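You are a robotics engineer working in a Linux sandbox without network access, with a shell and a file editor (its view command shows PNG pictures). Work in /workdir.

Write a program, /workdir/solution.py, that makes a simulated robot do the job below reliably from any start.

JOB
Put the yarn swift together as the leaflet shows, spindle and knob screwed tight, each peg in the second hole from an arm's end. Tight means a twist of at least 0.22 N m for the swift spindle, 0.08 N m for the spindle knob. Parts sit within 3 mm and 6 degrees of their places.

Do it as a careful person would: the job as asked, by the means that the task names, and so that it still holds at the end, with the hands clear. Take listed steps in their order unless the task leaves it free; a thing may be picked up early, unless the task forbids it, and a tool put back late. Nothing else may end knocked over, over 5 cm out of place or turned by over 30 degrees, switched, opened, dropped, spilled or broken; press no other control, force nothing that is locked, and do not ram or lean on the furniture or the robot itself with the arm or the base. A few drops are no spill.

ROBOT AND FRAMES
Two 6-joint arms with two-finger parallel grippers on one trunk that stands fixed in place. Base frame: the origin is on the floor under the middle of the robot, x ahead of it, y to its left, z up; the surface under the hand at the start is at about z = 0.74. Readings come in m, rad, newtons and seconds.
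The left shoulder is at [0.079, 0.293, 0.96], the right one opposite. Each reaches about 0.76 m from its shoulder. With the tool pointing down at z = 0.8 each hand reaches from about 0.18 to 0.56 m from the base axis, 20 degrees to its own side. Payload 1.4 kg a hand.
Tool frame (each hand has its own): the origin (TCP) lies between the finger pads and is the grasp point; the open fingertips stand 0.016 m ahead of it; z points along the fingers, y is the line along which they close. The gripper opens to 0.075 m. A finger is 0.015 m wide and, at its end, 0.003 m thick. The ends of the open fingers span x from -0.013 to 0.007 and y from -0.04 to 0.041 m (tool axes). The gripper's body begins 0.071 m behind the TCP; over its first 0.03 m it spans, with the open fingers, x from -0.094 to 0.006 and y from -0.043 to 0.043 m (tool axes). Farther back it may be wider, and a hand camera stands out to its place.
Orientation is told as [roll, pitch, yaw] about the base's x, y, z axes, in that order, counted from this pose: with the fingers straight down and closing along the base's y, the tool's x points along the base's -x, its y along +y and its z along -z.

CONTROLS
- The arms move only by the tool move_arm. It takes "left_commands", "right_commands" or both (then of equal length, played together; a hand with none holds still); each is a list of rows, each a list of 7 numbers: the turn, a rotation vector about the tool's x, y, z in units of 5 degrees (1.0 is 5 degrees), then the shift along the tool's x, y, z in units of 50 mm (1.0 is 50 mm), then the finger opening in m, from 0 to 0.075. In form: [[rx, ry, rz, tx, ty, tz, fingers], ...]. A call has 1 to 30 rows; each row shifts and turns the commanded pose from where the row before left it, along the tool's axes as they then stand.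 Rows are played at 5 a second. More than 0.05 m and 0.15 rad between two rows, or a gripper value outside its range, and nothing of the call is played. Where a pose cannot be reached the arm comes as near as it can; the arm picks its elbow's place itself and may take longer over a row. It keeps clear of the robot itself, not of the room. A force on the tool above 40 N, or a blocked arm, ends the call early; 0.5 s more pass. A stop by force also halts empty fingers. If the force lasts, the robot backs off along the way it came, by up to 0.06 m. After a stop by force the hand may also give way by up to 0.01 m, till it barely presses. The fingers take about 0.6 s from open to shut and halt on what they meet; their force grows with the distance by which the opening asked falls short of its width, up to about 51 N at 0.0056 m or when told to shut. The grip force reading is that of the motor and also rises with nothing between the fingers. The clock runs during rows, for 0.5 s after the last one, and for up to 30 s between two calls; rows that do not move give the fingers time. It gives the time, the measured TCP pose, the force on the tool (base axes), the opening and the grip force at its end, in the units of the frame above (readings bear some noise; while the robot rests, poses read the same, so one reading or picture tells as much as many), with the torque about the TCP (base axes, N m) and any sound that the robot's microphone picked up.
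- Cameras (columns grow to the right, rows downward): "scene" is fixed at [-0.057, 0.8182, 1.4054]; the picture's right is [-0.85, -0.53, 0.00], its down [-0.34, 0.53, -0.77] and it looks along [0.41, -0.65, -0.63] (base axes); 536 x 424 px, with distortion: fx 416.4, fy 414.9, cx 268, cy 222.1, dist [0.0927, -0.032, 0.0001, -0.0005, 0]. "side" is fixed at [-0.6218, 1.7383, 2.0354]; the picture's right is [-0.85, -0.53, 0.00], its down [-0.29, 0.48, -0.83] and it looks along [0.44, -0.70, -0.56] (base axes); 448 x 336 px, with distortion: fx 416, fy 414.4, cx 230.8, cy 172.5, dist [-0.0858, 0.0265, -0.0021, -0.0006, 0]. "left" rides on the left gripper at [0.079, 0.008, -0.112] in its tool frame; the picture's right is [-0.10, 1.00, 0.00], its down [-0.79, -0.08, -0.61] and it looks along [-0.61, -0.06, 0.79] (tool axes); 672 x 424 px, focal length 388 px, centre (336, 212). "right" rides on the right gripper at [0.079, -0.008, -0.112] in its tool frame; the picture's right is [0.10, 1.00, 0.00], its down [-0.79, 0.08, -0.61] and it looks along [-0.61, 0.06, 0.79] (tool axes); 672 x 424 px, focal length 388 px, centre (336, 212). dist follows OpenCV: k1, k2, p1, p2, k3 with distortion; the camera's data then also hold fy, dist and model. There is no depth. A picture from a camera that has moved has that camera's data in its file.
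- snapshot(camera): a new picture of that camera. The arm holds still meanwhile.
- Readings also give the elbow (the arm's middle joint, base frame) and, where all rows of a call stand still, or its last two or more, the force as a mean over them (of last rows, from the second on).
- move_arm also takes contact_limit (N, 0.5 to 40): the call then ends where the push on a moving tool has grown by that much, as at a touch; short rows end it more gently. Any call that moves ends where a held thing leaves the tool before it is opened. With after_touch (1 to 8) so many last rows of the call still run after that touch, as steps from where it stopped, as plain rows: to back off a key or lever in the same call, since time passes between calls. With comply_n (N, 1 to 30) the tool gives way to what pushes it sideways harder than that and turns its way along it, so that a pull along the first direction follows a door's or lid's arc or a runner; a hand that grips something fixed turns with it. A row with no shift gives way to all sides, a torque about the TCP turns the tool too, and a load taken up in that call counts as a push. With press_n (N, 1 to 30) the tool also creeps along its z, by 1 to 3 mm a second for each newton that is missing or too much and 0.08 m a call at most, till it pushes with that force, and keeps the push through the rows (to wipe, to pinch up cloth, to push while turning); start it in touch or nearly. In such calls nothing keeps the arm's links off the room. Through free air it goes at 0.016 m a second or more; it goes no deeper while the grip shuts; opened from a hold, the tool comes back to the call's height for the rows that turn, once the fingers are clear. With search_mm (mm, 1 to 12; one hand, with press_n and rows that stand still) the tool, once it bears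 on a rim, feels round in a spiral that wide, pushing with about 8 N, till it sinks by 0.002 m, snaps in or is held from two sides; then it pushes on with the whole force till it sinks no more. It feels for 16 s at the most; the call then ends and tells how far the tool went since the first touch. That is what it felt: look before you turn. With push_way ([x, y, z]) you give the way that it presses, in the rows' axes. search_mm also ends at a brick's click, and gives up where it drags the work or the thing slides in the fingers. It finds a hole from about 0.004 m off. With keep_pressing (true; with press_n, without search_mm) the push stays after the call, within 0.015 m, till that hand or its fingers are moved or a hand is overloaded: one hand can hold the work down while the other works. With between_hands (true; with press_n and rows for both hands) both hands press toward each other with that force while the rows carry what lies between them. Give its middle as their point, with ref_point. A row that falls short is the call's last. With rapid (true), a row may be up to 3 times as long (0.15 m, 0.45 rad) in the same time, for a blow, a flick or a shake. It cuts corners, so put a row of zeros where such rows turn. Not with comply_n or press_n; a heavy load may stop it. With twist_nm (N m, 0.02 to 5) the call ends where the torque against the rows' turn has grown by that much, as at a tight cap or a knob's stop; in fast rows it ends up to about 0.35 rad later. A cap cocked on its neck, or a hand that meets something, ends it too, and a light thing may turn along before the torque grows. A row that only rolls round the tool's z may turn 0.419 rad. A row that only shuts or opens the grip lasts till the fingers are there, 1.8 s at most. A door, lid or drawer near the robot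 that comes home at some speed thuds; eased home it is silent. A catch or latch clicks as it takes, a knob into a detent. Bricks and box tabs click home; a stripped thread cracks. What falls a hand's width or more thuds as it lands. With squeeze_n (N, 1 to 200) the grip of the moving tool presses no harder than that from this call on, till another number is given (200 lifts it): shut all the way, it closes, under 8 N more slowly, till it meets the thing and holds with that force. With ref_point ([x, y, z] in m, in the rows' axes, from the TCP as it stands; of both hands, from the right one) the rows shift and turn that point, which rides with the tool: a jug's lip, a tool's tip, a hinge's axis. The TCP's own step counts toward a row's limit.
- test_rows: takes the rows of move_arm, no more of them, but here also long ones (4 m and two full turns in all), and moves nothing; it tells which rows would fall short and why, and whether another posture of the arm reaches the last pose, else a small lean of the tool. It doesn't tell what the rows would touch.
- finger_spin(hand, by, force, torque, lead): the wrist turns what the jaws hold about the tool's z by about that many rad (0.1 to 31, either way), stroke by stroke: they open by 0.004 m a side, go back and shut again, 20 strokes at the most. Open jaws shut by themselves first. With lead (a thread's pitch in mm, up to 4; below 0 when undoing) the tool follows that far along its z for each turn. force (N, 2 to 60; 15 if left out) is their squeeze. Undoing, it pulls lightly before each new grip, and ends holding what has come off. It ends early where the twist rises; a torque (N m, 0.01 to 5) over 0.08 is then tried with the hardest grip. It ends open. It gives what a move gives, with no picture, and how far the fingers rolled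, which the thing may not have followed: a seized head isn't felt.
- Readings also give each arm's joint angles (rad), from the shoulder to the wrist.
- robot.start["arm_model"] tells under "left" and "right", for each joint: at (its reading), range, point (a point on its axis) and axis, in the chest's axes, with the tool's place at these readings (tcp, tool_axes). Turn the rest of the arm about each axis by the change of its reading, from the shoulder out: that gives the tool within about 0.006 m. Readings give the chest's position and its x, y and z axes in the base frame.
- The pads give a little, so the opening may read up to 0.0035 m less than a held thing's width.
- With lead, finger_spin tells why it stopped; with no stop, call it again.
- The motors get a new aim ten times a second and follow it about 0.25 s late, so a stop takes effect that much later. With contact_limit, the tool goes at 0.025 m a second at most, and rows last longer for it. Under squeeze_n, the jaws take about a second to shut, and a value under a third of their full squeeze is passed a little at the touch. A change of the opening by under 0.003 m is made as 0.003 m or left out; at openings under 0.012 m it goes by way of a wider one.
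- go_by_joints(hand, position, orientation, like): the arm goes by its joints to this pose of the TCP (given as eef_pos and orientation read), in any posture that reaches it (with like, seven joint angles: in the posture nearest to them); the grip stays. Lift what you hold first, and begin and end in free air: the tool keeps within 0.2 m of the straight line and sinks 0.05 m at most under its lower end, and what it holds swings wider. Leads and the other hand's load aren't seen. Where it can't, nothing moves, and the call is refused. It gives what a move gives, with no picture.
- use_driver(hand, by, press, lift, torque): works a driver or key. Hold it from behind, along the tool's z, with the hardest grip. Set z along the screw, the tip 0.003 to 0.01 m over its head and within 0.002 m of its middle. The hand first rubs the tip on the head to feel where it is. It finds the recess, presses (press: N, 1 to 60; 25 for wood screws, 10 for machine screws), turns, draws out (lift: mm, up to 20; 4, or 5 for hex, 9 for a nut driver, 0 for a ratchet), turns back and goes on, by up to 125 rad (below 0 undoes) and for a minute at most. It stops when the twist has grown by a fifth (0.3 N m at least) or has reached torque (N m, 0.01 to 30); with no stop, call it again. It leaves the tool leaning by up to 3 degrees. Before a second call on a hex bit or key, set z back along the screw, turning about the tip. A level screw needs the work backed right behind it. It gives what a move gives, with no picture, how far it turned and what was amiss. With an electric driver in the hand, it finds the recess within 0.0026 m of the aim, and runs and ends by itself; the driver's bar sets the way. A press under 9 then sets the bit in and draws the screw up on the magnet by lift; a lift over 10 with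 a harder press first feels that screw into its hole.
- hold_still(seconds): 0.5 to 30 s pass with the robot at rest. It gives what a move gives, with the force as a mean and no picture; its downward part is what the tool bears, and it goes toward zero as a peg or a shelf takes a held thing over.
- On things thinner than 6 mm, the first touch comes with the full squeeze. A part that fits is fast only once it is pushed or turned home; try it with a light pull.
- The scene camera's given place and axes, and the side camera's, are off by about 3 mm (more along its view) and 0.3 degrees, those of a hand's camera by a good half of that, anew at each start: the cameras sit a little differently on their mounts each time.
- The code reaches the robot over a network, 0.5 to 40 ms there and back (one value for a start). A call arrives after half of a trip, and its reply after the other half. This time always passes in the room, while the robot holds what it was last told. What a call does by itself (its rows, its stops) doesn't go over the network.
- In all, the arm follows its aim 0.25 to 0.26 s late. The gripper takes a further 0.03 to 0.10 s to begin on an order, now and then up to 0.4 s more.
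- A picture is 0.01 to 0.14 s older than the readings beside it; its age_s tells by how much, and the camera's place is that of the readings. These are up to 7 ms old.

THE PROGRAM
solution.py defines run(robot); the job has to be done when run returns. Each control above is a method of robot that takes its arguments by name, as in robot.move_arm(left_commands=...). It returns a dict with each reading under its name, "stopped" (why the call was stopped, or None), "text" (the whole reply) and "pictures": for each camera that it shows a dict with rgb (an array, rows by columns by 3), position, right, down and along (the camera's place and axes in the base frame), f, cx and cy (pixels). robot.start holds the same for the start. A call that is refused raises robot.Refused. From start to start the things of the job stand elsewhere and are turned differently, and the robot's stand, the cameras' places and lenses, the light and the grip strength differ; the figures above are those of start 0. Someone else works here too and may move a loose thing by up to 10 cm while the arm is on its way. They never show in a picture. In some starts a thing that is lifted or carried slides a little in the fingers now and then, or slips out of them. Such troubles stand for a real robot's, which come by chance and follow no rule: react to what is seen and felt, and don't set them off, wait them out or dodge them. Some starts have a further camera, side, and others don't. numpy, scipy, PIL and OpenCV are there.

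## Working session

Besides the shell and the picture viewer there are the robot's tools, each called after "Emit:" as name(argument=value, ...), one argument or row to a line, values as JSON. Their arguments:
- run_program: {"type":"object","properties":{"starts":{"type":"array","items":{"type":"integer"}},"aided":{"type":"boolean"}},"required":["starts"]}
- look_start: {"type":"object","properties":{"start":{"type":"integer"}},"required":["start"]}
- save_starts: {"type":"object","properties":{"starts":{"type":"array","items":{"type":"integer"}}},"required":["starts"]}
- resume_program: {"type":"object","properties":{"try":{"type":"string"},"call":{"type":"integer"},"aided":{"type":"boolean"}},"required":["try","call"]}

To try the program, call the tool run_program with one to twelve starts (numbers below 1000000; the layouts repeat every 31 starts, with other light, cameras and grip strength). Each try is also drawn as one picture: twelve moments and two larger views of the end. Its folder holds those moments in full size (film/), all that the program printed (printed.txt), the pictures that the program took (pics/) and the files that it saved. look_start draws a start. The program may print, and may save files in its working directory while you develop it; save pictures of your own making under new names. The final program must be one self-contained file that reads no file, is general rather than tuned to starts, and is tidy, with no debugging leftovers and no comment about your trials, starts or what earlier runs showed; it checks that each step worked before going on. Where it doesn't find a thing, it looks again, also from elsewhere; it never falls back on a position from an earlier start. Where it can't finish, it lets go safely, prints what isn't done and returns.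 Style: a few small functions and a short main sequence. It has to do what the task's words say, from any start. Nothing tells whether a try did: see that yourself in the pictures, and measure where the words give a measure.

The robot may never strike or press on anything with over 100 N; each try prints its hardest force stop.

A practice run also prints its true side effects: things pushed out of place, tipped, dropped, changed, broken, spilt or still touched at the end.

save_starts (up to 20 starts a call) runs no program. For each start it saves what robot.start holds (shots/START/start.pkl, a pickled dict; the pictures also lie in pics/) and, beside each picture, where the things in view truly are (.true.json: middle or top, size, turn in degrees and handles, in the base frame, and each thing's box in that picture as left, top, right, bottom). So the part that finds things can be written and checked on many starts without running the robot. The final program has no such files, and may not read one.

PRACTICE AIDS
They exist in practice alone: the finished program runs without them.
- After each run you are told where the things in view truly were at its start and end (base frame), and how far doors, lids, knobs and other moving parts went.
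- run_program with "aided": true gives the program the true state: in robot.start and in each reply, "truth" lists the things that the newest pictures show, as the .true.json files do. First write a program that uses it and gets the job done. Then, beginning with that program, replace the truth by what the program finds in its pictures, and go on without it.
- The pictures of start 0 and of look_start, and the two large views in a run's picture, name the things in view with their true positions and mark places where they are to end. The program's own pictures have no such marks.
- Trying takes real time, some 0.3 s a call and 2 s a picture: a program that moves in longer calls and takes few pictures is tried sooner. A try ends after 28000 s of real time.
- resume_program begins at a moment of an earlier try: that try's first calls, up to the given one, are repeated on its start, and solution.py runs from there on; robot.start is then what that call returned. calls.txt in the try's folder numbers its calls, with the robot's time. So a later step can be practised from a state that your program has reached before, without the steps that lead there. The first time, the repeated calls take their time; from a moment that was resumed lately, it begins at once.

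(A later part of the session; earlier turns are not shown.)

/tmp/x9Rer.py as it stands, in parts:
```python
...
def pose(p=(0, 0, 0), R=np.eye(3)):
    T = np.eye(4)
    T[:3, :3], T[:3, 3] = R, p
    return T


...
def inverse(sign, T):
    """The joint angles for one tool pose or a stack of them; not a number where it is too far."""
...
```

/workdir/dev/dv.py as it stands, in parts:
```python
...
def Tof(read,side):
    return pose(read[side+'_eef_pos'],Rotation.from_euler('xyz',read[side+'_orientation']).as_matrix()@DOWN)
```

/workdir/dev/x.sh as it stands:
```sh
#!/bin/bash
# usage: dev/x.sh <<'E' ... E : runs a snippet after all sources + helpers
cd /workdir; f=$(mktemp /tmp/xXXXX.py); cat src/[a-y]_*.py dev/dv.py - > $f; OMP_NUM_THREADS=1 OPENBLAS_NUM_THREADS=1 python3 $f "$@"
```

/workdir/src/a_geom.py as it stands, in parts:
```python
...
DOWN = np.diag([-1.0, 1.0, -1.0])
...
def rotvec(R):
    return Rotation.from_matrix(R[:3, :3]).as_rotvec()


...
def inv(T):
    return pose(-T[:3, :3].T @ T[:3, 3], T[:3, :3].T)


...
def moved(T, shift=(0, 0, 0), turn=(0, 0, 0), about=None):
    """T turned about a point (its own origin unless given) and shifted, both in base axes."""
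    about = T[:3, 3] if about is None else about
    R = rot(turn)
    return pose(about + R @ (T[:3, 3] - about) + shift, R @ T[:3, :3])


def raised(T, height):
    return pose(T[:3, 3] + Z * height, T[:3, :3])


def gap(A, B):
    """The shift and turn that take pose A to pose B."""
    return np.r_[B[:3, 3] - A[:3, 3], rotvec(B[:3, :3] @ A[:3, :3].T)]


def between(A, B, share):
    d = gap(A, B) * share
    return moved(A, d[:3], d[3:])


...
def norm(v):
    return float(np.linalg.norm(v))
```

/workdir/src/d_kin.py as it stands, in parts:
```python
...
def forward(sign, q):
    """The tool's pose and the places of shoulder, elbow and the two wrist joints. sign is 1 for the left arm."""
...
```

View /workdir/runs/006_start17/pics/000_scene.png

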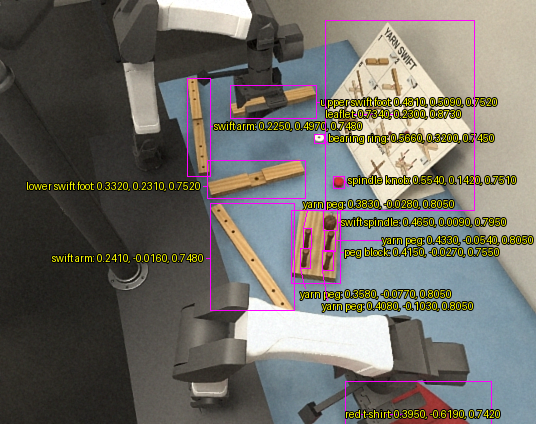

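View /workdir/runs/006_start17/pics/000_left.png

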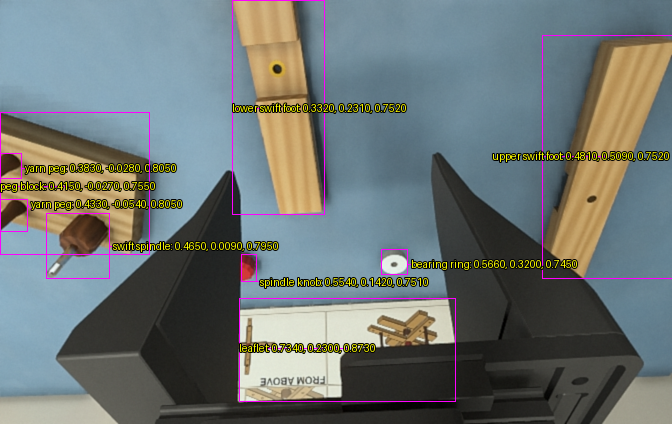

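View /workdir/runs/006_start17/pics/000_side.png

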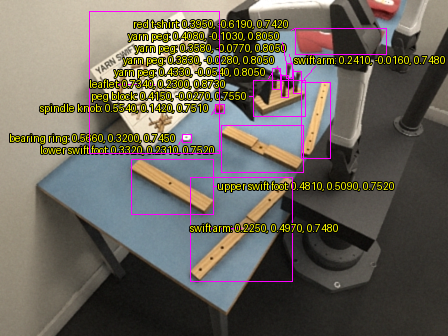

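```bash
cd /workdir && dev/x.sh <<'E'
D=pickle.load(open('runs/005_start0/data.pkl','rb'))
prev={}
for l in D['log']:
    s=l['side']; sg=1 if s=='left' else -1
    qc=inverse(sg,pose(*l['cmd'])); qr=inverse(sg,Tof(l['read'],s)); qj=np.delete(l['read'][s+'_joint angles'],2)
    d=qr-prev.get(s,qr); prev[s]=qr
    print(s[0],l['tag'][:5].ljust(5),'cmd-read',((qc-qr)*1000).round(1),'dq',d.round(2),'F',l['read'][s+'_contact_force'], 'ik-q',((qr-qj)*1000).round(0))
E
```

```text
l rand  cmd-read [-6.2 10.8 -9.3  2.3  3.1 -9.7] dq [0. 0. 0. 0. 0. 0.] F [2.2, 0.1, -0.9] ik-q [ 0. -2.  2. -1.  0. -1.]
l rand  cmd-read [  2.3 -13.6  22.8 -18.3  -3.8  -5.4] dq [ 0.01 -0.22  0.21 -0.01 -0.24 -0.04] F [2.6, 1.4, -0.5] ik-q [-0.  1. -1.  1. -0.  0.]
l rand  cmd-read [ 9.1 -2.3 -1.5  4.2  3.8 11. ] dq [ 0.42 -0.21  0.14  0.12  0.02  2.15] F [1.9, 0.0, 0.4] ik-q [ 0.  1. -1.  1.  0. -1.]
l rand  cmd-read [ -1.9  16.2 -18.8   9.7   6.2   0.5] dq [-0.34  0.6  -0.74  0.09  0.21 -0.4 ] F [-2.9, -0.3, -0.5] ik-q [ 0. -1.  1.  0.  1. -0.]
l rand  cmd-read [ 1.3 -1.8 14.2 -3.6  2.   2.6] dq [ 0.41 -0.06  0.13  0.2  -0.31  0.25] F [2.6, 0.1, 0.6] ik-q [-0. -0. -1.  1.  0. -3.]
l rand  cmd-read [-9.1 -3.5  1.8 -2.  -8.8 -9.5] dq [-0.51 -0.51  0.72 -0.29 -0.08 -0.66] F [3.0, -0.3, 0.1] ik-q [ 1. -1.  0.  0. -0.  1.]
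l rand  cmd-read [ 5.3  3.4 -3.3  6.5  4.1 -0.2] dq [ 0.42  0.54 -0.84  0.33  0.18  0.11] F [-3.4, 0.5, -0.2] ik-q [ 0. -1.  3. -2.  0.  1.]
l rand  cmd-read [-5.3 -7.2  6.4 -2.7  5.4 -2.2] dq [-0.47 -0.44  0.59 -0.27  0.26 -0.32] F [-0.1, -0.3, 0.0] ik-q [-0. -0. -0.  1.  1. -0.]
l rand  cmd-read [ 7.4 -3.9  2.2 -3.3  4.  -2. ] dq [ 0.33 -0.1   0.07 -0.11  0.   -0.62] F [1.1, -0.1, -0.4] ik-q [-1. -1.  2. -2. -1. -0.]
l rand  cmd-read [ 2.6  4.4 -4.1  1.8  0.3 11.3] dq [-0.11  0.55 -0.57  0.11 -0.47  1.22] F [-2.8, -0.6, -1.1] ik-q [-1. -2.  1. -0.  0.  1.]
l rand  cmd-read [ 7.1  5.2 -7.2  8.9  9.9 -2.4] dq [ 0.35  0.03 -0.07  0.02  0.09 -1.16] F [0.3, 0.4, 0.4] ik-q [-0. -0.  0. -1. -1.  1.]
l rand  cmd-read [-0.4 -5.9  0.2  6.5  2.8  2.2] dq [-0.23 -0.29  0.5   0.1   0.33 -0.21] F [2.4, -0.9, 0.0] ik-q [-0. -0. -1. -0.  1.  2.]
l rand  cmd-read [  4.7  11.7 -20.4   7.3  -0.6   3.1] dq [ 0.13  0.35 -0.56 -0.19 -0.15  1.13] F [-1.8, 0.3, -0.7] ik-q [-0. -2.  2. -2.  1.  1.]
l rand  cmd-read [ -4.9  -3.4 -19.8  18.2   5.4  -3.8] dq [-0.36 -0.06  0.01  0.33  0.   -1.54] F [2.5, 0.0, 0.0] ik-q [ 0. -0.  1. -1.  1.  1.]
l rand  cmd-read [ 4.8 -5.  -3.4  7.2  6.7  3.5] dq [ 0.57 -0.46  0.71 -0.42 -0.02  1.19] F [-0.7, 1.2, 0.1] ik-q [-2.  1.  1. -0. -1.  1.]
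l rand  cmd-read [-0.7  1.2  5.4 -1.8  0.7 -0.1] dq [-0.25  0.33 -0.4   0.08 -0.07 -1.58] F [-2.4, -0.6, -0.5] ik-q [ 1. -0.  1. -1.  0.  1.]
l rand  cmd-read [-4.4 -1.8 -5.1  0.2  9.1 -6.8] dq [-0.14 -0.13  0.18 -0.01  0.26 -0.1 ] F [2.2, 0.2, 0.0] ik-q [-0. -2.  2. -1. -1. -0.]
l rand  cmd-read [  8.4  16.8 -26.8  16.4   6.3   6.7] dq [ 0.17  0.44 -0.74  0.3   0.09  1.94] F [2.0, -0.7, -0.2] ik-q [ 0. -2.  1. -0.  0.  1.]
l rand  cmd-read [ -2.4  -3.2   8.8 -17.   -1.9   6.6] dq [-0.07 -0.59  0.92 -0.14 -0.24  0.63] F [1.2, -0.9, 0.2] ik-q [-0. -1.  1.  1.  0. -2.]
l rand  cmd-read [-1.3 14.4 -7.3 -2.6 -2.9 -3.4] dq [-0.32  0.19 -0.34 -0.06 -0.05 -0.41] F [-0.1, 0.2, -0.4] ik-q [ 1. -1.  2. -2.  1. -1.]
l rand  cmd-read [-5.   3.  -5.6  3.3  3.3 -9.6] dq [-0.1   0.06 -0.09  0.29  0.14 -1.77] F [1.3, 0.9, 0.5] ik-q [ 1.  1. -0. -0. -1. -0.]
l rand  cmd-read [ 3.8 13.5 -4.8 -5.5  6.5  5.4] dq [ 0.52 -0.1   0.22 -0.65 -0.06  0.29] F [0.6, 0.2, -0.3] ik-q [ 1.  0. -1.  1. -0. -1.]
l lower cmd-read [  5.1  13.1 -19.8  10.7  -3.7   5.1] dq [ 0.19  0.53 -0.77  0.57 -0.03  0.77] F [-3.1, 1.5, -0.3] ik-q [-0. -1.  2. -1.  0. -0.]
l lower cmd-read [ -2.6   4.5  11.8 -12.4  -3.7  -0.6] dq [ 0.01  0.08  0.16 -0.24  0.    0.01] F [1.4, -0.6, 0.3] ik-q [-1. -0. -1.  1.  0. -2.]
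l lower cmd-read [-2.5 -8.6  5.9 -6.6  3.4  3.5] dq [-0.06 -0.25  0.15  0.11 -0.01  1.13] F [1.3, -0.5, 0.8] ik-q [-1.  0.  1. -0. -2.  1.]
l lower cmd-read [ -1.9   7.8   7.  -11.9   2.2   2.1] dq [-0.    0.08  0.15 -0.25  0.    0.  ] F [0.0, 0.3, 0.7] ik-q [ 0.  2. -2.  1. -0.  1.]
l beari cmd-read [ -6.8 -10.5   8.6  -5.8  -2.4  -8.8] dq [-0.09 -0.37  0.29  0.09  0.   -1.28] F [0.8, 0.1, 0.5] ik-q [ 1.  0. -1.  1.  0.  0.]
l beari cmd-read [-0.6 14.5 -5.7  0.4  0.  -0.6] dq [-0.01  0.18  0.18 -0.38 -0.   -0.01] F [-1.8, -1.0, 1.4] ik-q [-0. -0.  1. -2. -0. -0.]
l beari cmd-read [ 1.9 -8.2  6.6 -1.8  5.3  6. ] dq [-0.11 -0.3  -0.02  0.33 -0.01  1.09] F [-1.6, 0.0, 0.0] ik-q [ 1.  0. -1.  0. -0.  1.]
l beari cmd-read [-2.8 -1.3 10.  -2.5  3.7 -3.8] dq [ 0.    0.22  0.17 -0.4   0.    0.01] F [0.2, 0.9, 0.2] ik-q [-1. -0.  1.  1.  0.  0.]
l upper cmd-read [ -3.7  12.2 -22.   15.5  -1.6  -7.7] dq [-0.38  0.03 -0.52  0.49  0.01 -1.58] F [0.6, 0.0, -0.6] ik-q [ 0. -1.  1.  0. -1.  1.]
l upper cmd-read [-1.8  1.4  8.1 -3.9 -1.6 -5.8] dq [-0.    0.13  0.11 -0.24 -0.   -0.  ] F [-0.6, -0.5, 0.6] ik-q [ 0.  2. -2.  1. -1.  1.]
l upper cmd-read [ -2.3 -13.    6.8  -0.8   0.1   8.7] dq [-0.12 -0.15 -0.07  0.23 -0.    1.06] F [3.0, 0.9, 0.1] ik-q [-0. -1.  1. -1. -0.  1.]
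l upper cmd-read [ 2.3 -0.3  6.3 -1.7 -0.1  4.3] dq [-0.    0.11  0.14 -0.27  0.    0.  ] F [1.0, 0.7, 1.3] ik-q [ 0.  0. -1.  2. -0. -1.]
l arm   cmd-read [  4.3 -16.9  13.1   2.    5.1  -2.5] dq [ 0.22 -0.18  0.09  0.59  0.08 -0.95] F [1.2, -0.1, 0.0] ik-q [-0. -0. -0.  1. -1. -2.]
l arm   cmd-read [  2.9 -16.   15.8  -5.6   0.2  -0.2] dq [-0.3   0.17  0.03 -0.33  0.1  -0.29] F [-0.2, -0.9, 0.3] ik-q [-0. -0.  0.  1.  1. -1.]
l arm   cmd-read [  7.9 -10.9  -9.1  11.5  -3.7   6.6] dq [ 0.29 -0.09  0.18 -0.05 -0.11  0.27] F [1.4, 0.4, -1.5] ik-q [ 0.  0.  2. -2. -0. -1.]
l fing  cmd-read [  6.3 -13.    2.8  -0.4  -3.2   6.3] dq [-0.1  -0.16 -0.31  0.07 -0.07 -0.12] F [1.4, 0.7, -0.3] ik-q [-0. -1.  0.  1.  0. -0.]
l fing  cmd-read [ 9.8 -6.5  5.2 -0.6 -0.6  7.8] dq [-0.   -0.01 -0.    0.   -0.   -0.  ] F [-0.9, -0.5, -0.8] ik-q [ 1. -0.  1. -1.  0. -1.]
l fing  cmd-read [ 9.2 -6.7  5.4 -0.6 -0.6  7.2] dq [ 0.  0. -0.  0. -0.  0.] F [-0.5, -0.5, 0.1] ik-q [-0. -0.  1. -1.  0. -0.]
l fing  cmd-read [ 8.8 -6.9  5.7 -0.7 -0.6  6.8] dq [ 0.  0. -0.  0. -0.  0.] F [-0.3, 0.1, -0.2] ik-q [ 0. -0.  1. -1.  0.  0.]
l fing  cmd-read [ 8.6 -6.7  5.8 -1.1 -0.6  6.6] dq [ 0. -0. -0.  0. -0.  0.] F [-0.7, 0.0, -1.3] ik-q [ 1. -0.  0. -1.  0.  1.]
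r rand  cmd-read [ 5.6 12.5 -8.8  6.1  4.   9.9] dq [0. 0. 0. 0. 0. 0.] F [-1.5, -1.7, -0.7] ik-q [-1.  0. -0. -0. -1. -1.]
r rand  cmd-read [-1.2 -1.2  6.7 -6.3 -0.7 -7.6] dq [-0.23 -0.78  0.88 -0.13 -0.19 -1.54] F [1.3, 1.2, 1.3] ik-q [ 2.  1.  2. -1.  1.  1.]
r rand  cmd-read [ 1.   4.1 -5.5 -3.4 -0.6  3.1] dq [ 0.08  0.23 -0.1  -0.2   0.21  2.36] F [-0.2, -1.1, -0.7] ik-q [-0.  0.  1.  1. -0.  1.]
r rand  cmd-read [-2.9  3.2 -3.5  4.6 -1.2 -8.1] dq [ 0.04 -0.13  0.15  0.12  0.01 -2.25] F [2.1, 0.6, 0.6] ik-q [ 0. -2.  1. -0.  1. -1.]
r rand  cmd-read [-4.3  0.1  2.5 -6.1 -2.6  5.3] dq [-0.11  0.09 -0.1  -0.12 -0.01  1.81] F [-0.7, 0.3, 0.5] ik-q [ 0. -1.  1.  0.  0.  1.]
r rand  cmd-read [  2.   14.4 -17.9  11.6  -3.7   6.5] dq [-0.45  0.06 -0.17  0.25 -0.22  0.21] F [2.1, 0.7, 0.7] ik-q [-0.  0.  1.  1. -0. -1.]
r rand  cmd-read [  8.2  10.6 -11.8   9.3   5.6  11.1] dq [ 0.64  0.36 -0.43  0.03  0.46  0.52] F [-1.9, -2.1, -0.8] ik-q [-1. -0. -0. -0. -2. -0.]
r rand  cmd-read [  1.  -10.5  11.7  -1.9  -7.   -2.1] dq [-0.24 -0.48  0.59 -0.28 -0.26 -0.08] F [1.9, 1.6, 0.0] ik-q [ 0. -1.  1. -2.  1. -1.]
r rand  cmd-read [ 2.9 -5.6  6.8  0.8 -4.1 -3.4] dq [-0.05 -0.02  0.06 -0.01 -0.11 -0.2 ] F [1.5, 0.5, -0.1] ik-q [ 1. -0.  1.  0. -0.  0.]
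r rand  cmd-read [  1.3   8.7 -12.    2.2  -5.9  -9.8] dq [ 0.25  0.45 -0.55 -0.06 -0.02 -2.18] F [-0.9, -0.3, -0.8] ik-q [-0. -0. -1. -1. -1. -0.]
r rand  cmd-read [ 3.4  6.7 -2.4  1.3  2.6  9.9] dq [ 0.08  0.31 -0.58  0.38  0.31  2.22] F [0.0, -0.5, 0.5] ik-q [-1. -0.  2. -1. -0. -0.]
r rand  cmd-read [-1.9 -5.5  2.3  2.7 -4.5 -2.9] dq [-0.08 -0.28  0.45  0.05 -0.2  -1.19] F [2.0, 1.9, 1.3] ik-q [-1. -1.  2. -2.  0. -1.]
r rand  cmd-read [-4.5 -9.  13.1 -4.4 -3.4  2.3] dq [-0.7  -0.17  0.52  0.04 -0.29  0.79] F [1.2, -0.6, -0.3] ik-q [-1. -1.  0. -1.  0. -0.]
r rand  cmd-read [  0.9  -7.1   5.5 -11.6   1.9  -0.4] dq [ 0.31 -0.11 -0.16 -0.1   0.59  0.23] F [-2.9, -1.4, -1.5] ik-q [-1. -0. -1.  1. -0.  1.]
r rand  cmd-read [ 4.3  7.5 -1.3 -6.9 -0.9 -7.2] dq [ 0.49  0.1  -0.18 -0.08 -0.26 -1.61] F [-0.7, -1.2, 0.1] ik-q [ 2. -1.  1. -1. -0.  1.]
r rand  cmd-read [  2.9  23.8 -34.1  15.7  -2.7   7.8] dq [-0.55  0.19 -0.28  0.13 -0.23 -0.02] F [0.1, 0.0, -0.6] ik-q [-1.  1. -1.  1. -1. -1.]
r pegs  cmd-read [ 3.3 -7.8 12.4 -7.5  3.   3.7] dq [ 0.42 -0.06  0.21 -0.34  0.34  1.06] F [1.9, 1.8, 0.5] ik-q [ 0. -0.  1.  0. -0.  1.]
r pegs  cmd-read [  8.1 -10.7  21.7 -15.7   8.2   4.2] dq [ 0.04 -0.11  0.36 -0.41  0.11  0.01] F [0.5, 1.1, -0.2] ik-q [-1. -1. -0.  1.  0.  0.]
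r pegs  cmd-read [ 5.3 -2.8 -0.6  0.2  6.1 -3.7] dq [ 0.1  -0.05  0.17 -0.33  0.03 -0.14] F [0.4, 1.2, 0.9] ik-q [ 1. -1.  2. -1.  1.  1.]
```

```bash
cd /workdir && python3 - <<'E'
import pickle,numpy as np
D=pickle.load(open('runs/005_start0/data.pkl','rb'))
l=D['log'][3]; print({k:(v if k!='rgb' else v.shape) for k,v in l['pic'].items()}); print(l['read'])
print(D['start'].keys()); print(D['start']['text'][:600])
for t in D['truth']: print(t)
E
cat dev/mont.py; cat runs/005_start0/calls.txt | head -5
```

```text
{'position': array([0.455 , 0.2593, 1.0166]), 'right': array([-0.9589,  0.2728, -0.0788]), 'down': array([0.1272, 0.6608, 0.7397]), 'along': array([ 0.2538,  0.6992, -0.6683]), 'f': 387.5, 'cx': 336.0, 'cy': 212.0, 'age_s': 0.016, 'rgb': (424, 672, 3)}
{'left_eef_pos': [0.4899, 0.3515, 0.9198], 'left_orientation': [-0.098, -0.168, 1.408], 'left_contact_force': [-2.9, -0.3, -0.5], 'left_ft_torque': [-0.01, 0.01, 0.05], 'left_opening': 0.075, 'left_gripper_force': 0.0, 'left_joint angles': [-0.166, 0.559, 0.0, 1.333, 1.101, 1.696, 1.225], 'left_elbow': [0.218, 0.326, 1.1839], "left joints allow a turn about the tool's z of": [3.316, -0.698]}
dict_keys(['stopped', 'text', 'time_s', 'left_eef_pos', 'left_orientation', 'left_contact_force', 'left_ft_torque', 'left_opening', 'left_gripper_force', 'left_joint angles', 'left_elbow', 'right_eef_pos', 'right_orientation', 'right_contact_force', 'right_ft_torque', 'right_opening', 'right_gripper_force', 'right_joint angles', 'right_elbow', 'chest position', 'chest axes', 'truth', 'pictures', 'arm_model'])
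time_s: 0.0
left_eef_pos: [0.351, 0.1799, 0.9636]
left_orientation: [-0.005, 0.0, -0.002]
left_contact_force: [-1.1, 0.6, 0.6]
left_ft_torque: [-0.03, 0.04, -0.06]
left_opening: 0.075
left_gripper_force: 0.0
left_joint angles: [0.342, 0.321, 0.0, 1.517, 1.302, 1.566, 0.34]
left_elbow: [0.157, 0.2651, 1.2109]
right_eef_pos: [0.3173, -0.1022, 0.9631]
right_orientation: [0.002, 0.0, 0.002]
right_contact_force: [-0.2, 0.6, 0.2]
right_ft_torque: [0.04, -0.01, 0.04]
right_opening: 0.075
right_gripper_force: 0.1
right_joint angles: [0.581, 0.34, 0.0, 1.491, 1.309, 1.569, 0.579]
right_elbow: [0.1508, 
{'name': 'lower swift foot', 'centre': [0.457, 0.128, 0.752], 'size': [0.28, 0.044, 0.024], 'yaw': -178.0, 'tilt': 0, 'foot_top_z': [0.74, 0.764]}
{'name': 'upper swift foot', 'centre': [0.398, 0.408, 0.752], 'size': [0.28, 0.044, 0.024], 'yaw': 114.0, 'tilt': 0, 'foot_top_z': [0.74, 0.764]}
{'name': 'bearing ring', 'centre': [0.365, 0.224, 0.745], 'size': [0.03, 0.03, 0.01], 'yaw': 70.0, 'tilt': 0, 'foot_top_z': [0.74, 0.75]}
{'name': 'swift arm', 'centre': [0.223, 0.357, 0.748], 'size': [0.4, 0.032, 0.016], 'yaw': 88.0, 'tilt': 0, 'foot_top_z': [0.74, 0.756]}
{'name': 'swift arm', 'centre': [0.238, -0.128, 0.748], 'size': [0.4, 0.032, 0.016], 'yaw': -103.0, 'tilt': 180, 'foot_top_z': [0.74, 0.756]}
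{'name': 'yarn peg', 'centre': [0.376, -0.072, 0.805], 'size': [0.016, 0.016, 0.098], 'yaw': -92.0, 'tilt': 0, 'foot_top_z': [0.756, 0.854]}
{'name': 'yarn peg', 'centre': [0.432, -0.074, 0.805], 'size': [0.016, 0.016, 0.098], 'yaw': -92.0, 'tilt': 0, 'foot_top_z': [0.756, 0.854]}
{'name': 'yarn peg', 'centre': [0.374, -0.127, 0.805], 'size': [0.016, 0.016, 0.098], 'yaw': -92.0, 'tilt': 0, 'foot_top_z': [0.756, 0.854]}
{'name': 'yarn peg', 'centre': [0.429, -0.129, 0.805], 'size': [0.016, 0.016, 0.098], 'yaw': -92.0, 'tilt': 0, 'foot_top_z': [0.756, 0.854]}
{'name': 'swift spindle', 'centre': [0.435, -0.005, 0.795], 'size': [0.035, 0.035, 0.09], 'yaw': -92.0, 'tilt': 0, 'foot_top_z': [0.75, 0.84]}
{'name': 'spindle knob', 'centre': [0.522, 0.011, 0.751], 'size': [0.031, 0.031, 0.023], 'yaw': -37.0, 'tilt': 0, 'foot_top_z': [0.74, 0.763]}
{'name': 'peg block', 'centre': [0.404, -0.058, 0.755], 'size': [0.19, 0.11, 0.03], 'yaw': -92.0, 'tilt': 0, 'foot_top_z': [0.74, 0.77]}
{'name': 'leaflet', 'centre': [0.734, 0.13, 0.873], 'size': [0.42, 0.193, 0.265], 'yaw': -90.0, 'tilt': 0, 'foot_top_z': [0.74, 1.005]}
import sys,cv2,numpy as np
def mont(files,out,cols=2,scale=1.0,rot=False,crop=None,label=True):
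    ims=[]
    for f in files:
        im=cv2.imread(f) if isinstance(f,str) else f
        if crop: im=im[crop[1]:crop[3],crop[0]:crop[2]]
        if rot: im=im[::-1,::-1]
        im=cv2.resize(im,None,fx=scale,fy=scale,interpolation=cv2.INTER_CUBIC if scale>1 else cv2.INTER_AREA)
        if label and isinstance(f,str): cv2.putText(im,f.split('/')[-1][:-4],(3,14),0,0.5,(0,255,255),1)
        ims.append(im)
    h=max(i.shape[0] for i in ims); w=max(i.shape[1] for i in ims)
    ims=[np.pad(i,((0,h-i.shape[0]),(0,w-i.shape[1]),(0,0))) for i in ims]
    while len(ims)%cols: ims.append(np.zeros_like(ims[0]))
    cv2.imwrite(out,np.vstack([np.hstack(ims[i:i+cols]) for i in range(0,len(ims),cols)]))
if __name__=='__main__':
    import argparse
    a=argparse.ArgumentParser(); a.add_argument('files',nargs='+'); a.add_argument('-o',default='m.png'); a.add_argument('-c',type=int,default=2); a.add_argument('-s',type=float,default=1); a.add_argument('-r',action='store_true'); a.add_argument('--crop',type=int,nargs=4)
    a=a.parse_args(); mont(a.files,a.o,a.c,a.s,a.r,a.crop)
1 2.8 s move_arm
2 3.9 s move_arm
3 5.0 s move_arm
4 6.1 s move_arm
5 6.1 s snapshot
```

```bash
cd /workdir && mkdir -p exp && cat > exp/m1.py <<'E'
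np.set_printoptions(suppress=True,linewidth=200,precision=2)
def Tof(read,side):
    return pose(read[side+'_eef_pos'],Rotation.from_euler('xyz',read[side+'_orientation']).as_matrix()@DOWN)
def run(robot):
    F=open('log.txt','w')
    def P(*a): print(*a,file=F); F.flush()
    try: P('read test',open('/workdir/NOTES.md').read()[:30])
    except Exception as e: P('no read',e)
    side='left'; sg=1; S=dict(aim=Tof(robot.start,side),r=robot.start)
    def play(path,g=0.075,**kw):
        rows=[]
        for T in path:
            d=inv(S['aim'])@T; rows.append([*map(float,np.degrees(rotvec(d))/5),*map(float,d[:3,3]/0.05),g]); S['aim']=T
        S['r']=robot.move_arm(left_commands=rows,**kw)
    def line(T,step=0.03):
        d=gap(S['aim'],T); n=int(max(1,np.ceil(norm(d[:3])/step),np.ceil(norm(d[3:])/0.12)))
        return [between(S['aim'],T,(i+1)/n) for i in range(n)]
    def show(tag):
        R=Tof(S['r'],side); g=gap(S['aim'],R)
        P(tag,'t %.1f'%S['r']['time_s'],'mm',g[:3]*1000,'deg',np.degrees(g[3:]),'q',(inverse(sg,R)-inverse(sg,S['aim']))*1000,'F',S['r']['left_contact_force'],S['r']['stopped'])
    def hold(t=0.5): S['r']=robot.hold_still(seconds=t)
    home=pose([0.42,0.36,0.86],DOWN)
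    play(line(home)); show('home')
    for i in range(3): hold(); show('hold')
    for s in [1]*6+[-1]*10:
        play([moved(S['aim'],X*0.001*s)]); R=Tof(S['r'],side); P('step',(S['aim'][:3,3]-home[:3,3])*1000,(R[:3,3]-home[:3,3])*1000)
    rng=np.random.default_rng(0)
    pat=np.array([1,1,-1,1,1,1.])
    for name,amps in [('alt8',[(-1)**i*0.04*(1-i/8) for i in range(9)]),('alt12',[(-1)**i*0.03*(1-i/12) for i in range(13)]),
                      ('slow',np.repeat([(-1)**i*0.02*(1-i/5) for i in range(6)],2)),('none',[0]*5)]:
        for k in range(5):
            T=moved(home,rng.uniform(-.04,.04,3),rng.uniform(-.15,.15,3))
            q=inverse(sg,T)
            play(line(T)+[forward(sg,q+a*pat)[0] for a in amps]); show(name)
            if k<2: hold(); show('  hold')
    play(line(pose([0.42,0.36,0.78],DOWN))); show('low')
    play(line(pose([0.42,0.36,0.74],DOWN),0.004),contact_limit=4); show('touch'); P(S['r']['text'])
    hold(); show('hold')
    S['aim']=Tof(S['r'],side)
    T=raised(S['aim'],0.02); q=inverse(sg,T)
    play(line(T)+[forward(sg,q+a*pat)[0] for a in [(-1)**i*0.04*(1-i/8) for i in range(9)]]); show('up')
    play(line(raised(S['aim'],-0.015),0.004),press_n=6); show('press'); P(S['r']['text'])
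    play([S['aim']]*5,press_n=6); show('press'); P(S['r']['text'])
    hold(); show('hold')
    S['aim']=Tof(S['r'],side)
    T=raised(S['aim'],0.02); q=inverse(sg,T)
    play(line(T)+[forward(sg,q+a*pat)[0] for a in [(-1)**i*0.04*(1-i/8) for i in range(9)]]); show('up')
E
cat src/a_geom.py src/d_kin.py exp/m1.py > solution.py
```

```text
(no output)
```

Emit:
run_program(
  starts=[17,0],
)

```text
start 17: the program ran to its end; ended at 99 s after 56 calls; force stops 0; side effects: none; picture: runs/007_start17/film.png
truly, at the start (base frame, m): lower swift foot middle [0.332, 0.231, 0.752], turned -1.0 degrees; upper swift foot middle [0.481, 0.509, 0.752], turned 179.0 degrees; bearing ring middle [0.566, 0.32, 0.745], turned 154.0 degrees; swift arm middle [0.225, 0.497, 0.748], turned -99.0 degrees; swift arm middle [0.241, -0.016, 0.748], turned -76.0 degrees; yarn peg middle [0.383, -0.028, 0.805], turned -117.0 degrees; yarn peg middle [0.433, -0.054, 0.805], turned -117.0 degrees; yarn peg middle [0.358, -0.077, 0.805], turned -117.0 degrees; yarn peg middle [0.408, -0.103, 0.805], turned -117.0 degrees; swift spindle middle [0.465, 0.009, 0.795], turned -117.0 degrees; spindle knob middle [0.554, 0.142, 0.751], turned -9.0 degrees; red t-shirt middle [0.395, -0.619, 0.742], its own corners (two of the hem, then the upper outer ends) [[0.178, -0.487, 0.742], [0.204, -0.787, 0.743], [0.516, -0.84, 0.743], [0.476, -0.381, 0.743]], the middle of its top edge [0.574, -0.604, 0.742], 100% lying open; peg block middle [0.415, -0.027, 0.755], turned -117.0 degrees; leaflet middle [0.734, 0.23, 0.873], turned -90.0 degrees
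truly, at the end (base frame, m): lower swift foot middle [0.332, 0.231, 0.752], turned -1.0 degrees; upper swift foot middle [0.481, 0.509, 0.752], turned 179.0 degrees; bearing ring middle [0.566, 0.32, 0.745], turned 154.0 degrees; swift arm middle [0.225, 0.497, 0.748], turned -99.0 degrees; swift arm middle [0.241, -0.016, 0.748], turned -76.0 degrees; yarn peg middle [0.383, -0.028, 0.805], turned -117.0 degrees; yarn peg middle [0.433, -0.054, 0.805], turned -117.0 degrees; yarn peg middle [0.358, -0.077, 0.805], turned -117.0 degrees; yarn peg middle [0.408, -0.103, 0.805], turned -117.0 degrees; swift spindle middle [0.465, 0.009, 0.795], turned -117.0 degrees; spindle knob middle [0.554, 0.142, 0.751], turned -9.0 degrees; red t-shirt middle [0.395, -0.619, 0.742], its own corners (two of the hem, then the upper outer ends) [[0.178, -0.487, 0.742], [0.204, -0.787, 0.743], [0.516, -0.84, 0.743], [0.476, -0.381, 0.743]], the middle of its top edge [0.574, -0.604, 0.742], 100% lying open; leaflet middle [0.734, 0.23, 0.873], turned -90.0 degrees; peg block middle [0.415, -0.027, 0.755], turned -117.0 degrees

start 0: the program ran to its end; ended at 98 s after 56 calls; force stops 0; side effects: none; picture: runs/007_start0/film.png
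truly, at the start (base frame, m): lower swift foot middle [0.457, 0.128, 0.752], turned -178.0 degrees; upper swift foot middle [0.398, 0.408, 0.752], turned 114.0 degrees; bearing ring middle [0.365, 0.224, 0.745], turned 70.0 degrees; swift arm middle [0.223, 0.357, 0.748], turned 88.0 degrees; swift arm middle [0.238, -0.128, 0.748], turned -103.0 degrees; yarn peg middle [0.376, -0.072, 0.805], turned -92.0 degrees; yarn peg middle [0.432, -0.074, 0.805], turned -92.0 degrees; yarn peg middle [0.374, -0.127, 0.805], turned -92.0 degrees; yarn peg middle [0.429, -0.129, 0.805], turned -92.0 degrees; swift spindle middle [0.435, -0.005, 0.795], turned -92.0 degrees; spindle knob middle [0.522, 0.011, 0.751], turned -37.0 degrees; peg block middle [0.404, -0.058, 0.755], turned -92.0 degrees; leaflet middle [0.734, 0.13, 0.873], turned -90.0 degrees
truly, at the end (base frame, m): lower swift foot middle [0.457, 0.128, 0.752], turned -178.0 degrees; upper swift foot middle [0.398, 0.408, 0.752], turned 114.0 degrees; bearing ring middle [0.365, 0.224, 0.745], turned 70.0 degrees; swift arm middle [0.223, 0.357, 0.748], turned 88.0 degrees; swift arm middle [0.238, -0.128, 0.748], turned -103.0 degrees; yarn peg middle [0.376, -0.072, 0.805], turned -92.0 degrees; yarn peg middle [0.432, -0.074, 0.805], turned -92.0 degrees; yarn peg middle [0.374, -0.127, 0.805], turned -92.0 degrees; yarn peg middle [0.429, -0.129, 0.805], turned -92.0 degrees; swift spindle middle [0.435, -0.005, 0.795], turned -92.0 degrees; spindle knob middle [0.522, 0.011, 0.751], turned -37.0 degrees; peg block middle [0.404, -0.058, 0.755], turned -92.0 degrees; leaflet middle [0.734, 0.13, 0.873], turned -90.0 degrees
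```

```bash
cd /workdir; cat runs/007_start17/log.txt | cut -c1-220 | grep -v "^right\|^chest\|^left_\(elb\|joint\|ft\|grip\|open\|ori\)"; echo; grep -v "^right\|^chest\|^left\|^step" runs/007_start0/log.txt | cut -c1-150 | grep -v hold
```

```text
read test # NOTES (keep up to date)
- de
home t 1.8 mm [-0.6 -1.7  1.4] deg [-0.  0.  0.] q [ 3.91 -4.85  2.01  2.84  0.    3.91] F [-2.3, -0.3, -0.2] None
hold t 2.8 mm [-0.6 -1.7  1.5] deg [-0.   -0.    0.11] q [ 3.7  -4.93  1.71  3.21  0.    5.7 ] F [-1.3, 0.2, 0.1] None
hold t 3.8 mm [-0.6 -1.7  1.5] deg [-0.   -0.    0.11] q [ 3.7  -4.93  1.71  3.21  0.    5.7 ] F [-0.8, -0.2, -0.2] None
hold t 4.8 mm [-0.5 -1.7  1.5] deg [-0.   -0.    0.11] q [ 3.73 -4.55  1.11  3.44  0.    5.73] F [-1.5, -0.3, -0.8] None
step [1. 0. 0.] [ 0.5 -0.8  2.4]
step [2. 0. 0.] [ 1.6 -1.2  1.3]
step [3. 0. 0.] [ 2.7 -0.5  1.2]
step [4. 0. 0.] [ 3.7 -0.3  0.9]
step [5. 0. 0.] [ 4.6 -0.1  0.7]
step [6. 0. 0.] [ 6.4 -0.3  0.4]
step [5. 0. 0.] [6.5 0.  0.6]
step [4. 0. 0.] [ 5.4 -0.3 -0.2]
step [3. 0. 0.] [ 2.6 -0.7 -2. ]
step [2. 0. 0.] [ 2.5 -0.8 -2. ]
step [1. 0. 0.] [ 0.4 -0.4 -2. ]
step [0. 0. 0.] [-0.1 -1.8 -2. ]
step [-1.  0.  0.] [-1.2 -0.7 -2. ]
step [-2.  0.  0.] [-2.3 -0.7 -1.6]
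step [-3.  0.  0.] [-3.9 -0.8 -0.6]
step [-4.  0.  0.] [-4.9 -0.5 -1.4]
alt8 t 19.0 mm [-0.26  0.42 -0.28] deg [ 0.08 -0.07 -0.01] q [-0.57 -1.78  3.83 -3.44  1.32 -0.55] F [-1.3, -0.2, -0.1] None
  hold t 20.0 mm [-0.16  0.42 -0.18] deg [ 0.1  -0.18 -0.01] q [-0.56 -3.55  6.   -5.84  1.22 -0.56] F [-0.2, 0.2, -1.0] None
alt8 t 23.2 mm [-0.03 -0.66 -0.09] deg [-0.07  0.08 -0.1 ] q [ 1.34  0.8  -0.81  1.37 -1.04 -0.51] F [-1.1, -0.5, 0.4] None
  hold t 24.2 mm [-0.03 -0.56  0.01] deg [-0.07  0.08 -0.1 ] q [ 1.11  0.73 -1.09  1.7  -1.02 -0.74] F [-0.8, -0.5, 0.4] None
alt8 t 27.1 mm [-0.09  0.51 -0.97] deg [-0.06  0.15 -0.  ] q [-1.42  3.57 -1.59  0.84 -0.59 -1.54] F [1.2, 1.3, -0.1] None
alt8 t 30.0 mm [-0.88  0.29  0.53] deg [-0.02 -0.09 -0.18] q [-0.89 -4.84  5.56 -1.78 -0.29 -4.15] F [-1.2, 0.3, 0.6] None
alt8 t 32.9 mm [-1.53 -0.59 -0.48] deg [ 0.08  0.11 -0.12] q [ 1.97 -4.74 10.17 -3.67  1.45 -0.07] F [-3.2, -0.1, -0.7] None
alt12 t 36.6 mm [-0.88 -0.21 -0.01] deg [ 0.1  -0.03 -0.08] q [ 1.14 -4.02  6.92 -3.65  1.71 -0.25] F [0.2, 0.4, 0.2] None
  hold t 37.7 mm [-0.98 -0.21 -0.01] deg [ 0.1   0.02 -0.08] q [ 1.17 -3.45  6.13 -2.45  1.86 -0.21] F [0.5, 1.0, 0.3] None
alt12 t 41.4 mm [-0.57  0.14 -0.82] deg [ 0.01  0.04 -0.12] q [-0.24 -0.96  5.   -3.34  0.48 -2.34] F [0.0, -0.4, 0.3] None
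  hold t 42.4 mm [-0.57  0.14 -0.82] deg [ 0.01  0.04 -0.12] q [-0.24 -0.96  5.   -3.34  0.48 -2.34] F [-1.5, -0.4, -0.1] None
alt12 t 46.1 mm [-0.54 -0.43  0.97] deg [ 0.07 -0.01 -0.18] q [ 1.71 -3.86  2.06  1.39  1.05 -1.46] F [0.1, -0.1, 0.5] None
alt12 t 49.8 mm [-0.72 -0.31  0.13] deg [ 0.01  0.15 -0.04] q [ 0.76 -0.61  1.24  1.97  0.75  0.13] F [-0.6, -0.1, -0.5] None
alt12 t 53.6 mm [-1.19 -0.92 -0.83] deg [ 0.01  0.14 -0.11] q [ 2.59 -0.96  5.26 -1.77  0.25  0.62] F [1.0, -0.2, -1.1] None
slow t 56.9 mm [-1.36 -1.28 -0.86] deg [ 0.01  0.29 -0.22] q [ 3.61  0.79  3.23  0.94  0.6  -0.33] F [-1.8, 0.0, -0.7] None
  hold t 57.9 mm [-1.26 -1.08 -0.76] deg [ 0.01  0.29 -0.22] q [ 3.11  1.01  2.43  1.51  0.58 -0.82] F [-0.6, 0.1, 0.5] None
slow t 61.4 mm [ 0.04 -0.97 -0.71] deg [-0.11  0.27  0.02] q [ 2.07  4.78 -3.58  3.6  -0.65  2.47] F [-0.7, 1.0, -0.6] None
  hold t 62.4 mm [ 0.04 -0.97 -0.71] deg [-0.11  0.27  0.02] q [ 2.07  4.78 -3.58  3.6  -0.65  2.47] F [0.6, -0.6, -0.2] None
slow t 65.5 mm [-0.23 -0.07  0.11] deg [ 0.13  0.16 -0.07] q [ 1.32  1.01 -1.63  2.72  2.93  0.16] F [0.7, 1.0, -0.7] None
slow t 69.1 mm [-0.02 -1.2  -0.22] deg [0.13 0.14 0.01] q [ 3.58  1.64 -1.52  1.95  2.46  3.85] F [1.8, -0.1, -0.4] None
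slow t 72.4 mm [-0.07 -0.46  0.91] deg [ 0.04  0.09 -0.18] q [ 1.78 -0.56 -2.79  4.65  0.8  -1.56] F [-0.7, -0.1, -0.5] None
none t 74.5 mm [-1.09 -2.63  0.12] deg [-0.04 -0.3  -0.6 ] q [  6.   -15.03  25.98 -16.57  -1.02  -4.7 ] F [-1.7, -1.3, 0.5] None
  hold t 75.5 mm [-1.09 -2.53  0.12] deg [-0.04 -0.3  -0.6 ] q [  5.79 -14.95  25.84 -16.53  -0.99  -4.91] F [-2.3, -0.1, -0.5] None
none t 77.8 mm [ 0.6  -2.21 -1.29] deg [ 0.29  0.61 -0.2 ] q [ 9.39 10.66 -8.26  7.65  7.24  5.68] F [0.6, -0.7, 0.7] None
  hold t 78.9 mm [ 0.6  -2.21 -1.29] deg [ 0.29  0.61 -0.2 ] q [ 9.39 10.66 -8.26  7.65  7.24  5.68] F [1.2, -0.3, -0.6] None
none t 81.0 mm [ 0.25 -1.38  1.91] deg [ 0.33 -0.14 -0.41] q [ 5.85 -6.38  2.59  0.14  5.1  -1.37] F [-0.2, -0.3, -0.6] None
none t 83.1 mm [ 0.06 -0.96 -1.25] deg [0.29 0.01 0.24] q [ 3.82 -0.35  5.44 -7.04  4.01  8.6 ] F [0.8, -0.2, -0.8] None
none t 85.2 mm [-0.74 -0.82 -0.13] deg [-0.06 -0.36 -0.07] q [  0.98 -11.27  18.42 -13.1   -1.98  -0.57] F [-2.2, -0.2, -0.5] None
low t 86.5 mm [1.  0.2 0.1] deg [-0.17 -0.11 -0.52] q [-0.5   1.54 -3.7   0.65 -3.28 -9.5 ] F [2.1, 0.6, 0.1] None
touch t 89.0 mm [ 1.  -0.3 17.7] deg [-0.29 -0.23 -0.12] q [ -0.96 -41.45  -8.87  47.11  -5.54  -2.96] F [0.3, 0.8, -0.4] stopped in row 10 (left hand): the force on the tool changed by as much as was asked; the commande
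time_s: 89.0
left_eef_pos: [0.421, 0.3597, 0.7577]
left_contact_force: [0.3, 0.8, -0.4]
left joints allow a turn about the tool's z of: [1.92, -2.269]
stopped in row 10 (left hand): the force on the tool changed by as much as was asked; the commanded pose now lies on the row's line, as far along as the tool got
hold t 90.0 mm [ 1.  -0.2 17.7] deg [-0.29 -0.23 -0.12] q [ -1.2  -41.4   -8.96  47.15  -5.54  -3.2 ] F [0.5, 1.1, 1.0] None
up t 92.6 mm [-1.7 -1.2 -1.5] deg [0.4  0.11 0.  ] q [ 5.25 -1.88 10.98 -8.16  7.23  5.25] F [1.1, 0.0, 0.1] None
press t 93.9 mm [ 0.1 -1.2 -6.2] deg [ 0.52 -0.29  0.  ] q [  6.27   8.63  12.96 -27.87   8.21   6.28] F [-1.1, -0.2, 5.4] None
time_s: 93.9
left_eef_pos: [0.4211, 0.3586, 0.7565]
left_contact_force: [-1.1, -0.2, 5.4]
left joints allow a turn about the tool's z of: [1.92, -2.269]
press t 95.4 mm [ 0.  -0.9 -6.3] deg [ 0.52 -0.29  0.  ] q [  5.51   8.69  13.35 -28.32   8.2    5.52] F [-0.9, -0.9, 4.3] None
time_s: 95.4
left_eef_pos: [0.421, 0.3589, 0.7564]
left_contact_force: [-0.9, -0.9, 4.3]
left_mean force: [-0.22, -0.52, 5.19]
left joints allow a turn about the tool's z of: [1.92, -2.269]
hold t 96.4 mm [ 0.  -0.9 -6.3] deg [ 0.52 -0.29  0.  ] q [  5.51   8.69  13.35 -28.32   8.2    5.52] F [-0.4, -0.9, 5.0] None
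up t 98.9 mm [-1.1 -0.9 -9.5] deg [-0.23  0.4  -0.12] q [  0.81  22.94   4.38 -19.81  -2.95  -1.19] F [-0.2, 0.5, -0.3] None

read test # NOTES (keep up to date)
- de
home t 2.2 mm [ 0.3 -0.9  0.9] deg [ 0.11  0.23 -0.11] q [ 3.54  3.01 -7.88  8.54  2.56  1.54] F [-2.9, -1.2, 0.3] None
alt8 t 19.5 mm [ 0.64  1.12 -0.38] deg [-0.14 -0.1   0.02] q [-3.33  2.66 -3.3  -0.18 -2.38 -3.35] F [0.3, 0.6, -0.1] None
alt8 t 23.6 mm [-0.43 -0.56  0.11] deg [-0.07  0.08 -0.1 ] q [ 1.01 -0.99  1.41  0.89 -1.01 -0.85] F [-3.1, -0.3, -0.5] None
alt8 t 27.6 mm [-0.19 -0.19 -0.47] deg [-0.06  0.03 -0.  ] q [ 0.05  0.1   1.94 -1.35 -0.93 -0.1 ] F [-1.3, -0.3, -1.2] None
alt8 t 30.5 mm [ 0.52 -0.21 -0.17] deg [-0.02 -0.09 -0.07] q [ 0.7   0.63 -0.71 -1.35 -0.53 -0.54] F [0.4, -0.3, -0.3] None
alt8 t 33.4 mm [-1.23 -0.39 -1.88] deg [ 0.08 -0.01 -0.01] q [  1.28  -4.3   14.63 -10.37   1.34   1.25] F [-1.6, -0.1, -1.4] None
alt12 t 37.1 mm [-1.08  0.39 -0.51] deg [-0.01  0.03 -0.08] q [-1.05 -2.69  6.87 -3.81 -0.12 -2.42] F [-0.5, 0.1, 0.7] None
alt12 t 41.9 mm [-0.77  0.34 -0.32] deg [-0.04  0.04 -0.01] q [-1.42 -1.61  4.05 -1.5  -0.5  -1.54] F [-1.1, 0.4, -0.6] None
alt12 t 46.6 mm [-2.24 -0.43 -0.33] deg [-0.05 -0.01 -0.13] q [ 0.5  -8.02 14.01 -6.33 -0.97 -1.66] F [-0.5, -0.3, 0.0] None
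alt12 t 50.3 mm [-0.52  0.49 -0.77] deg [ 0.05  0.03 -0.05] q [-0.97 -0.38  3.91 -3.09  1.19 -1.67] F [-0.3, 1.0, -0.2] None
alt12 t 54.0 mm [-0.89 -0.02 -0.43] deg [-0.05  0.15 -0.12] q [-0.22 -0.35  2.56  0.28 -0.98 -2.17] F [1.1, -0.8, -0.1] None
slow t 57.4 mm [-0.96 -0.88 -1.26] deg [ 0.01  0.23 -0.11] q [ 2.47  2.11  2.73 -0.87  0.62  0.53] F [0.5, 0.3, 0.5] None
slow t 61.9 mm [-1.06 -1.17 -0.61] deg [ 0.16 -0.04 -0.22] q [ 3.46 -5.48 11.11 -7.17  2.4  -0.15] F [-1.1, 0.8, -0.9] None
slow t 66.1 mm [-0.73  0.83 -1.19] deg [ 0.02  0.14 -0.01] q [-1.97  1.77  2.51 -1.93  1.04 -2.14] F [-2.3, -0.6, -0.4] None
slow t 69.6 mm [-0.42 -1.4   0.18] deg [ 0.15 -0.09  0.07] q [ 3.73 -4.94  7.36 -4.34  2.27  5.  ] F [0.0, 0.3, 0.0] None
slow t 72.9 mm [-1.57 -0.56 -2.29] deg [ 0.14  0.39 -0.11] q [ 2.45  2.38  6.75 -2.84  3.48  0.02] F [0.1, -0.5, -0.6] None
none t 75.0 mm [-0.29 -2.53  0.62] deg [-0.08 -0.42 -0.59] q [  5.71 -14.16  21.64 -15.07  -2.07  -5.  ] F [-1.7, -0.7, 0.0] None
none t 78.4 mm [ 0.3   0.09 -0.29] deg [ 0.09  0.34 -0.09] q [ 1.31  6.51 -7.29  6.29  2.82 -0.32] F [1.1, 0.4, 0.0] None
none t 81.5 mm [0.95 0.92 3.21] deg [ 0.42  0.1  -0.58] q [  2.25   0.45 -13.87  13.45   7.36  -7.98] F [-0.6, -0.4, 0.2] None
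none t 83.6 mm [ 0.96 -1.16 -2.35] deg [ 0.09  0.27 -0.03] q [ 4.67  9.19 -3.63 -1.85  2.26  4.44] F [0.6, -0.3, -0.3] None
none t 85.8 mm [-2.44  0.48 -0.53] deg [-0.1  -0.24  0.05] q [ -2.95 -15.6   28.15 -16.1   -2.09  -2.45] F [-1.0, -1.2, 0.4] None
low t 87.1 mm [-1.  -0.8  0.3] deg [-0.17  0.12 -0.29] q [ 1.03 -2.23  3.08  1.58 -2.66 -3.97] F [2.4, 0.6, 1.5] None
touch t 88.2 mm [-2.1  0.  40.4] deg [-0.29  0.23 -0.11] q [ -2.32 -93.6  -19.01 117.32  -4.34  -4.32] F [0.3, -0.7, 0.2] stopped in row 3 (left hand)
time_s: 88.2
stopped in row 3 (left hand): the force on the tool changed by as much as was asked; the commanded pose now lies on the row's line, as far along as th
up t 91.8 mm [ 2.8 -1.1 -1.5] deg [ 0.29 -0.12 -0.  ] q [ 5.56  9.22 -9.87 -2.07  4.63  5.57] F [-0.8, 0.6, 0.2] None
press t 93.1 mm [ 4.2 -0.3 -5.8] deg [ 0.29 -0.63  0.12] q [  3.38  15.22  -2.76 -24.09   3.32   5.39] F [-1.2, 0.1, 3.4] None
time_s: 93.1
press t 94.6 mm [ 4.5 -1.2 -5.9] deg [ 0.29 -0.63  0.  ] q [  5.87  15.92  -3.58 -23.98   3.32   5.87] F [-0.1, -0.2, 5.4] None
time_s: 94.6
up t 98.2 mm [ -3.5  -1.3 -12.1] deg [-0.11  0.63  0.11] q [  1.55  21.3   19.77 -29.91  -0.4    3.55] F [-0.6, -0.1, 0.2] None
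```

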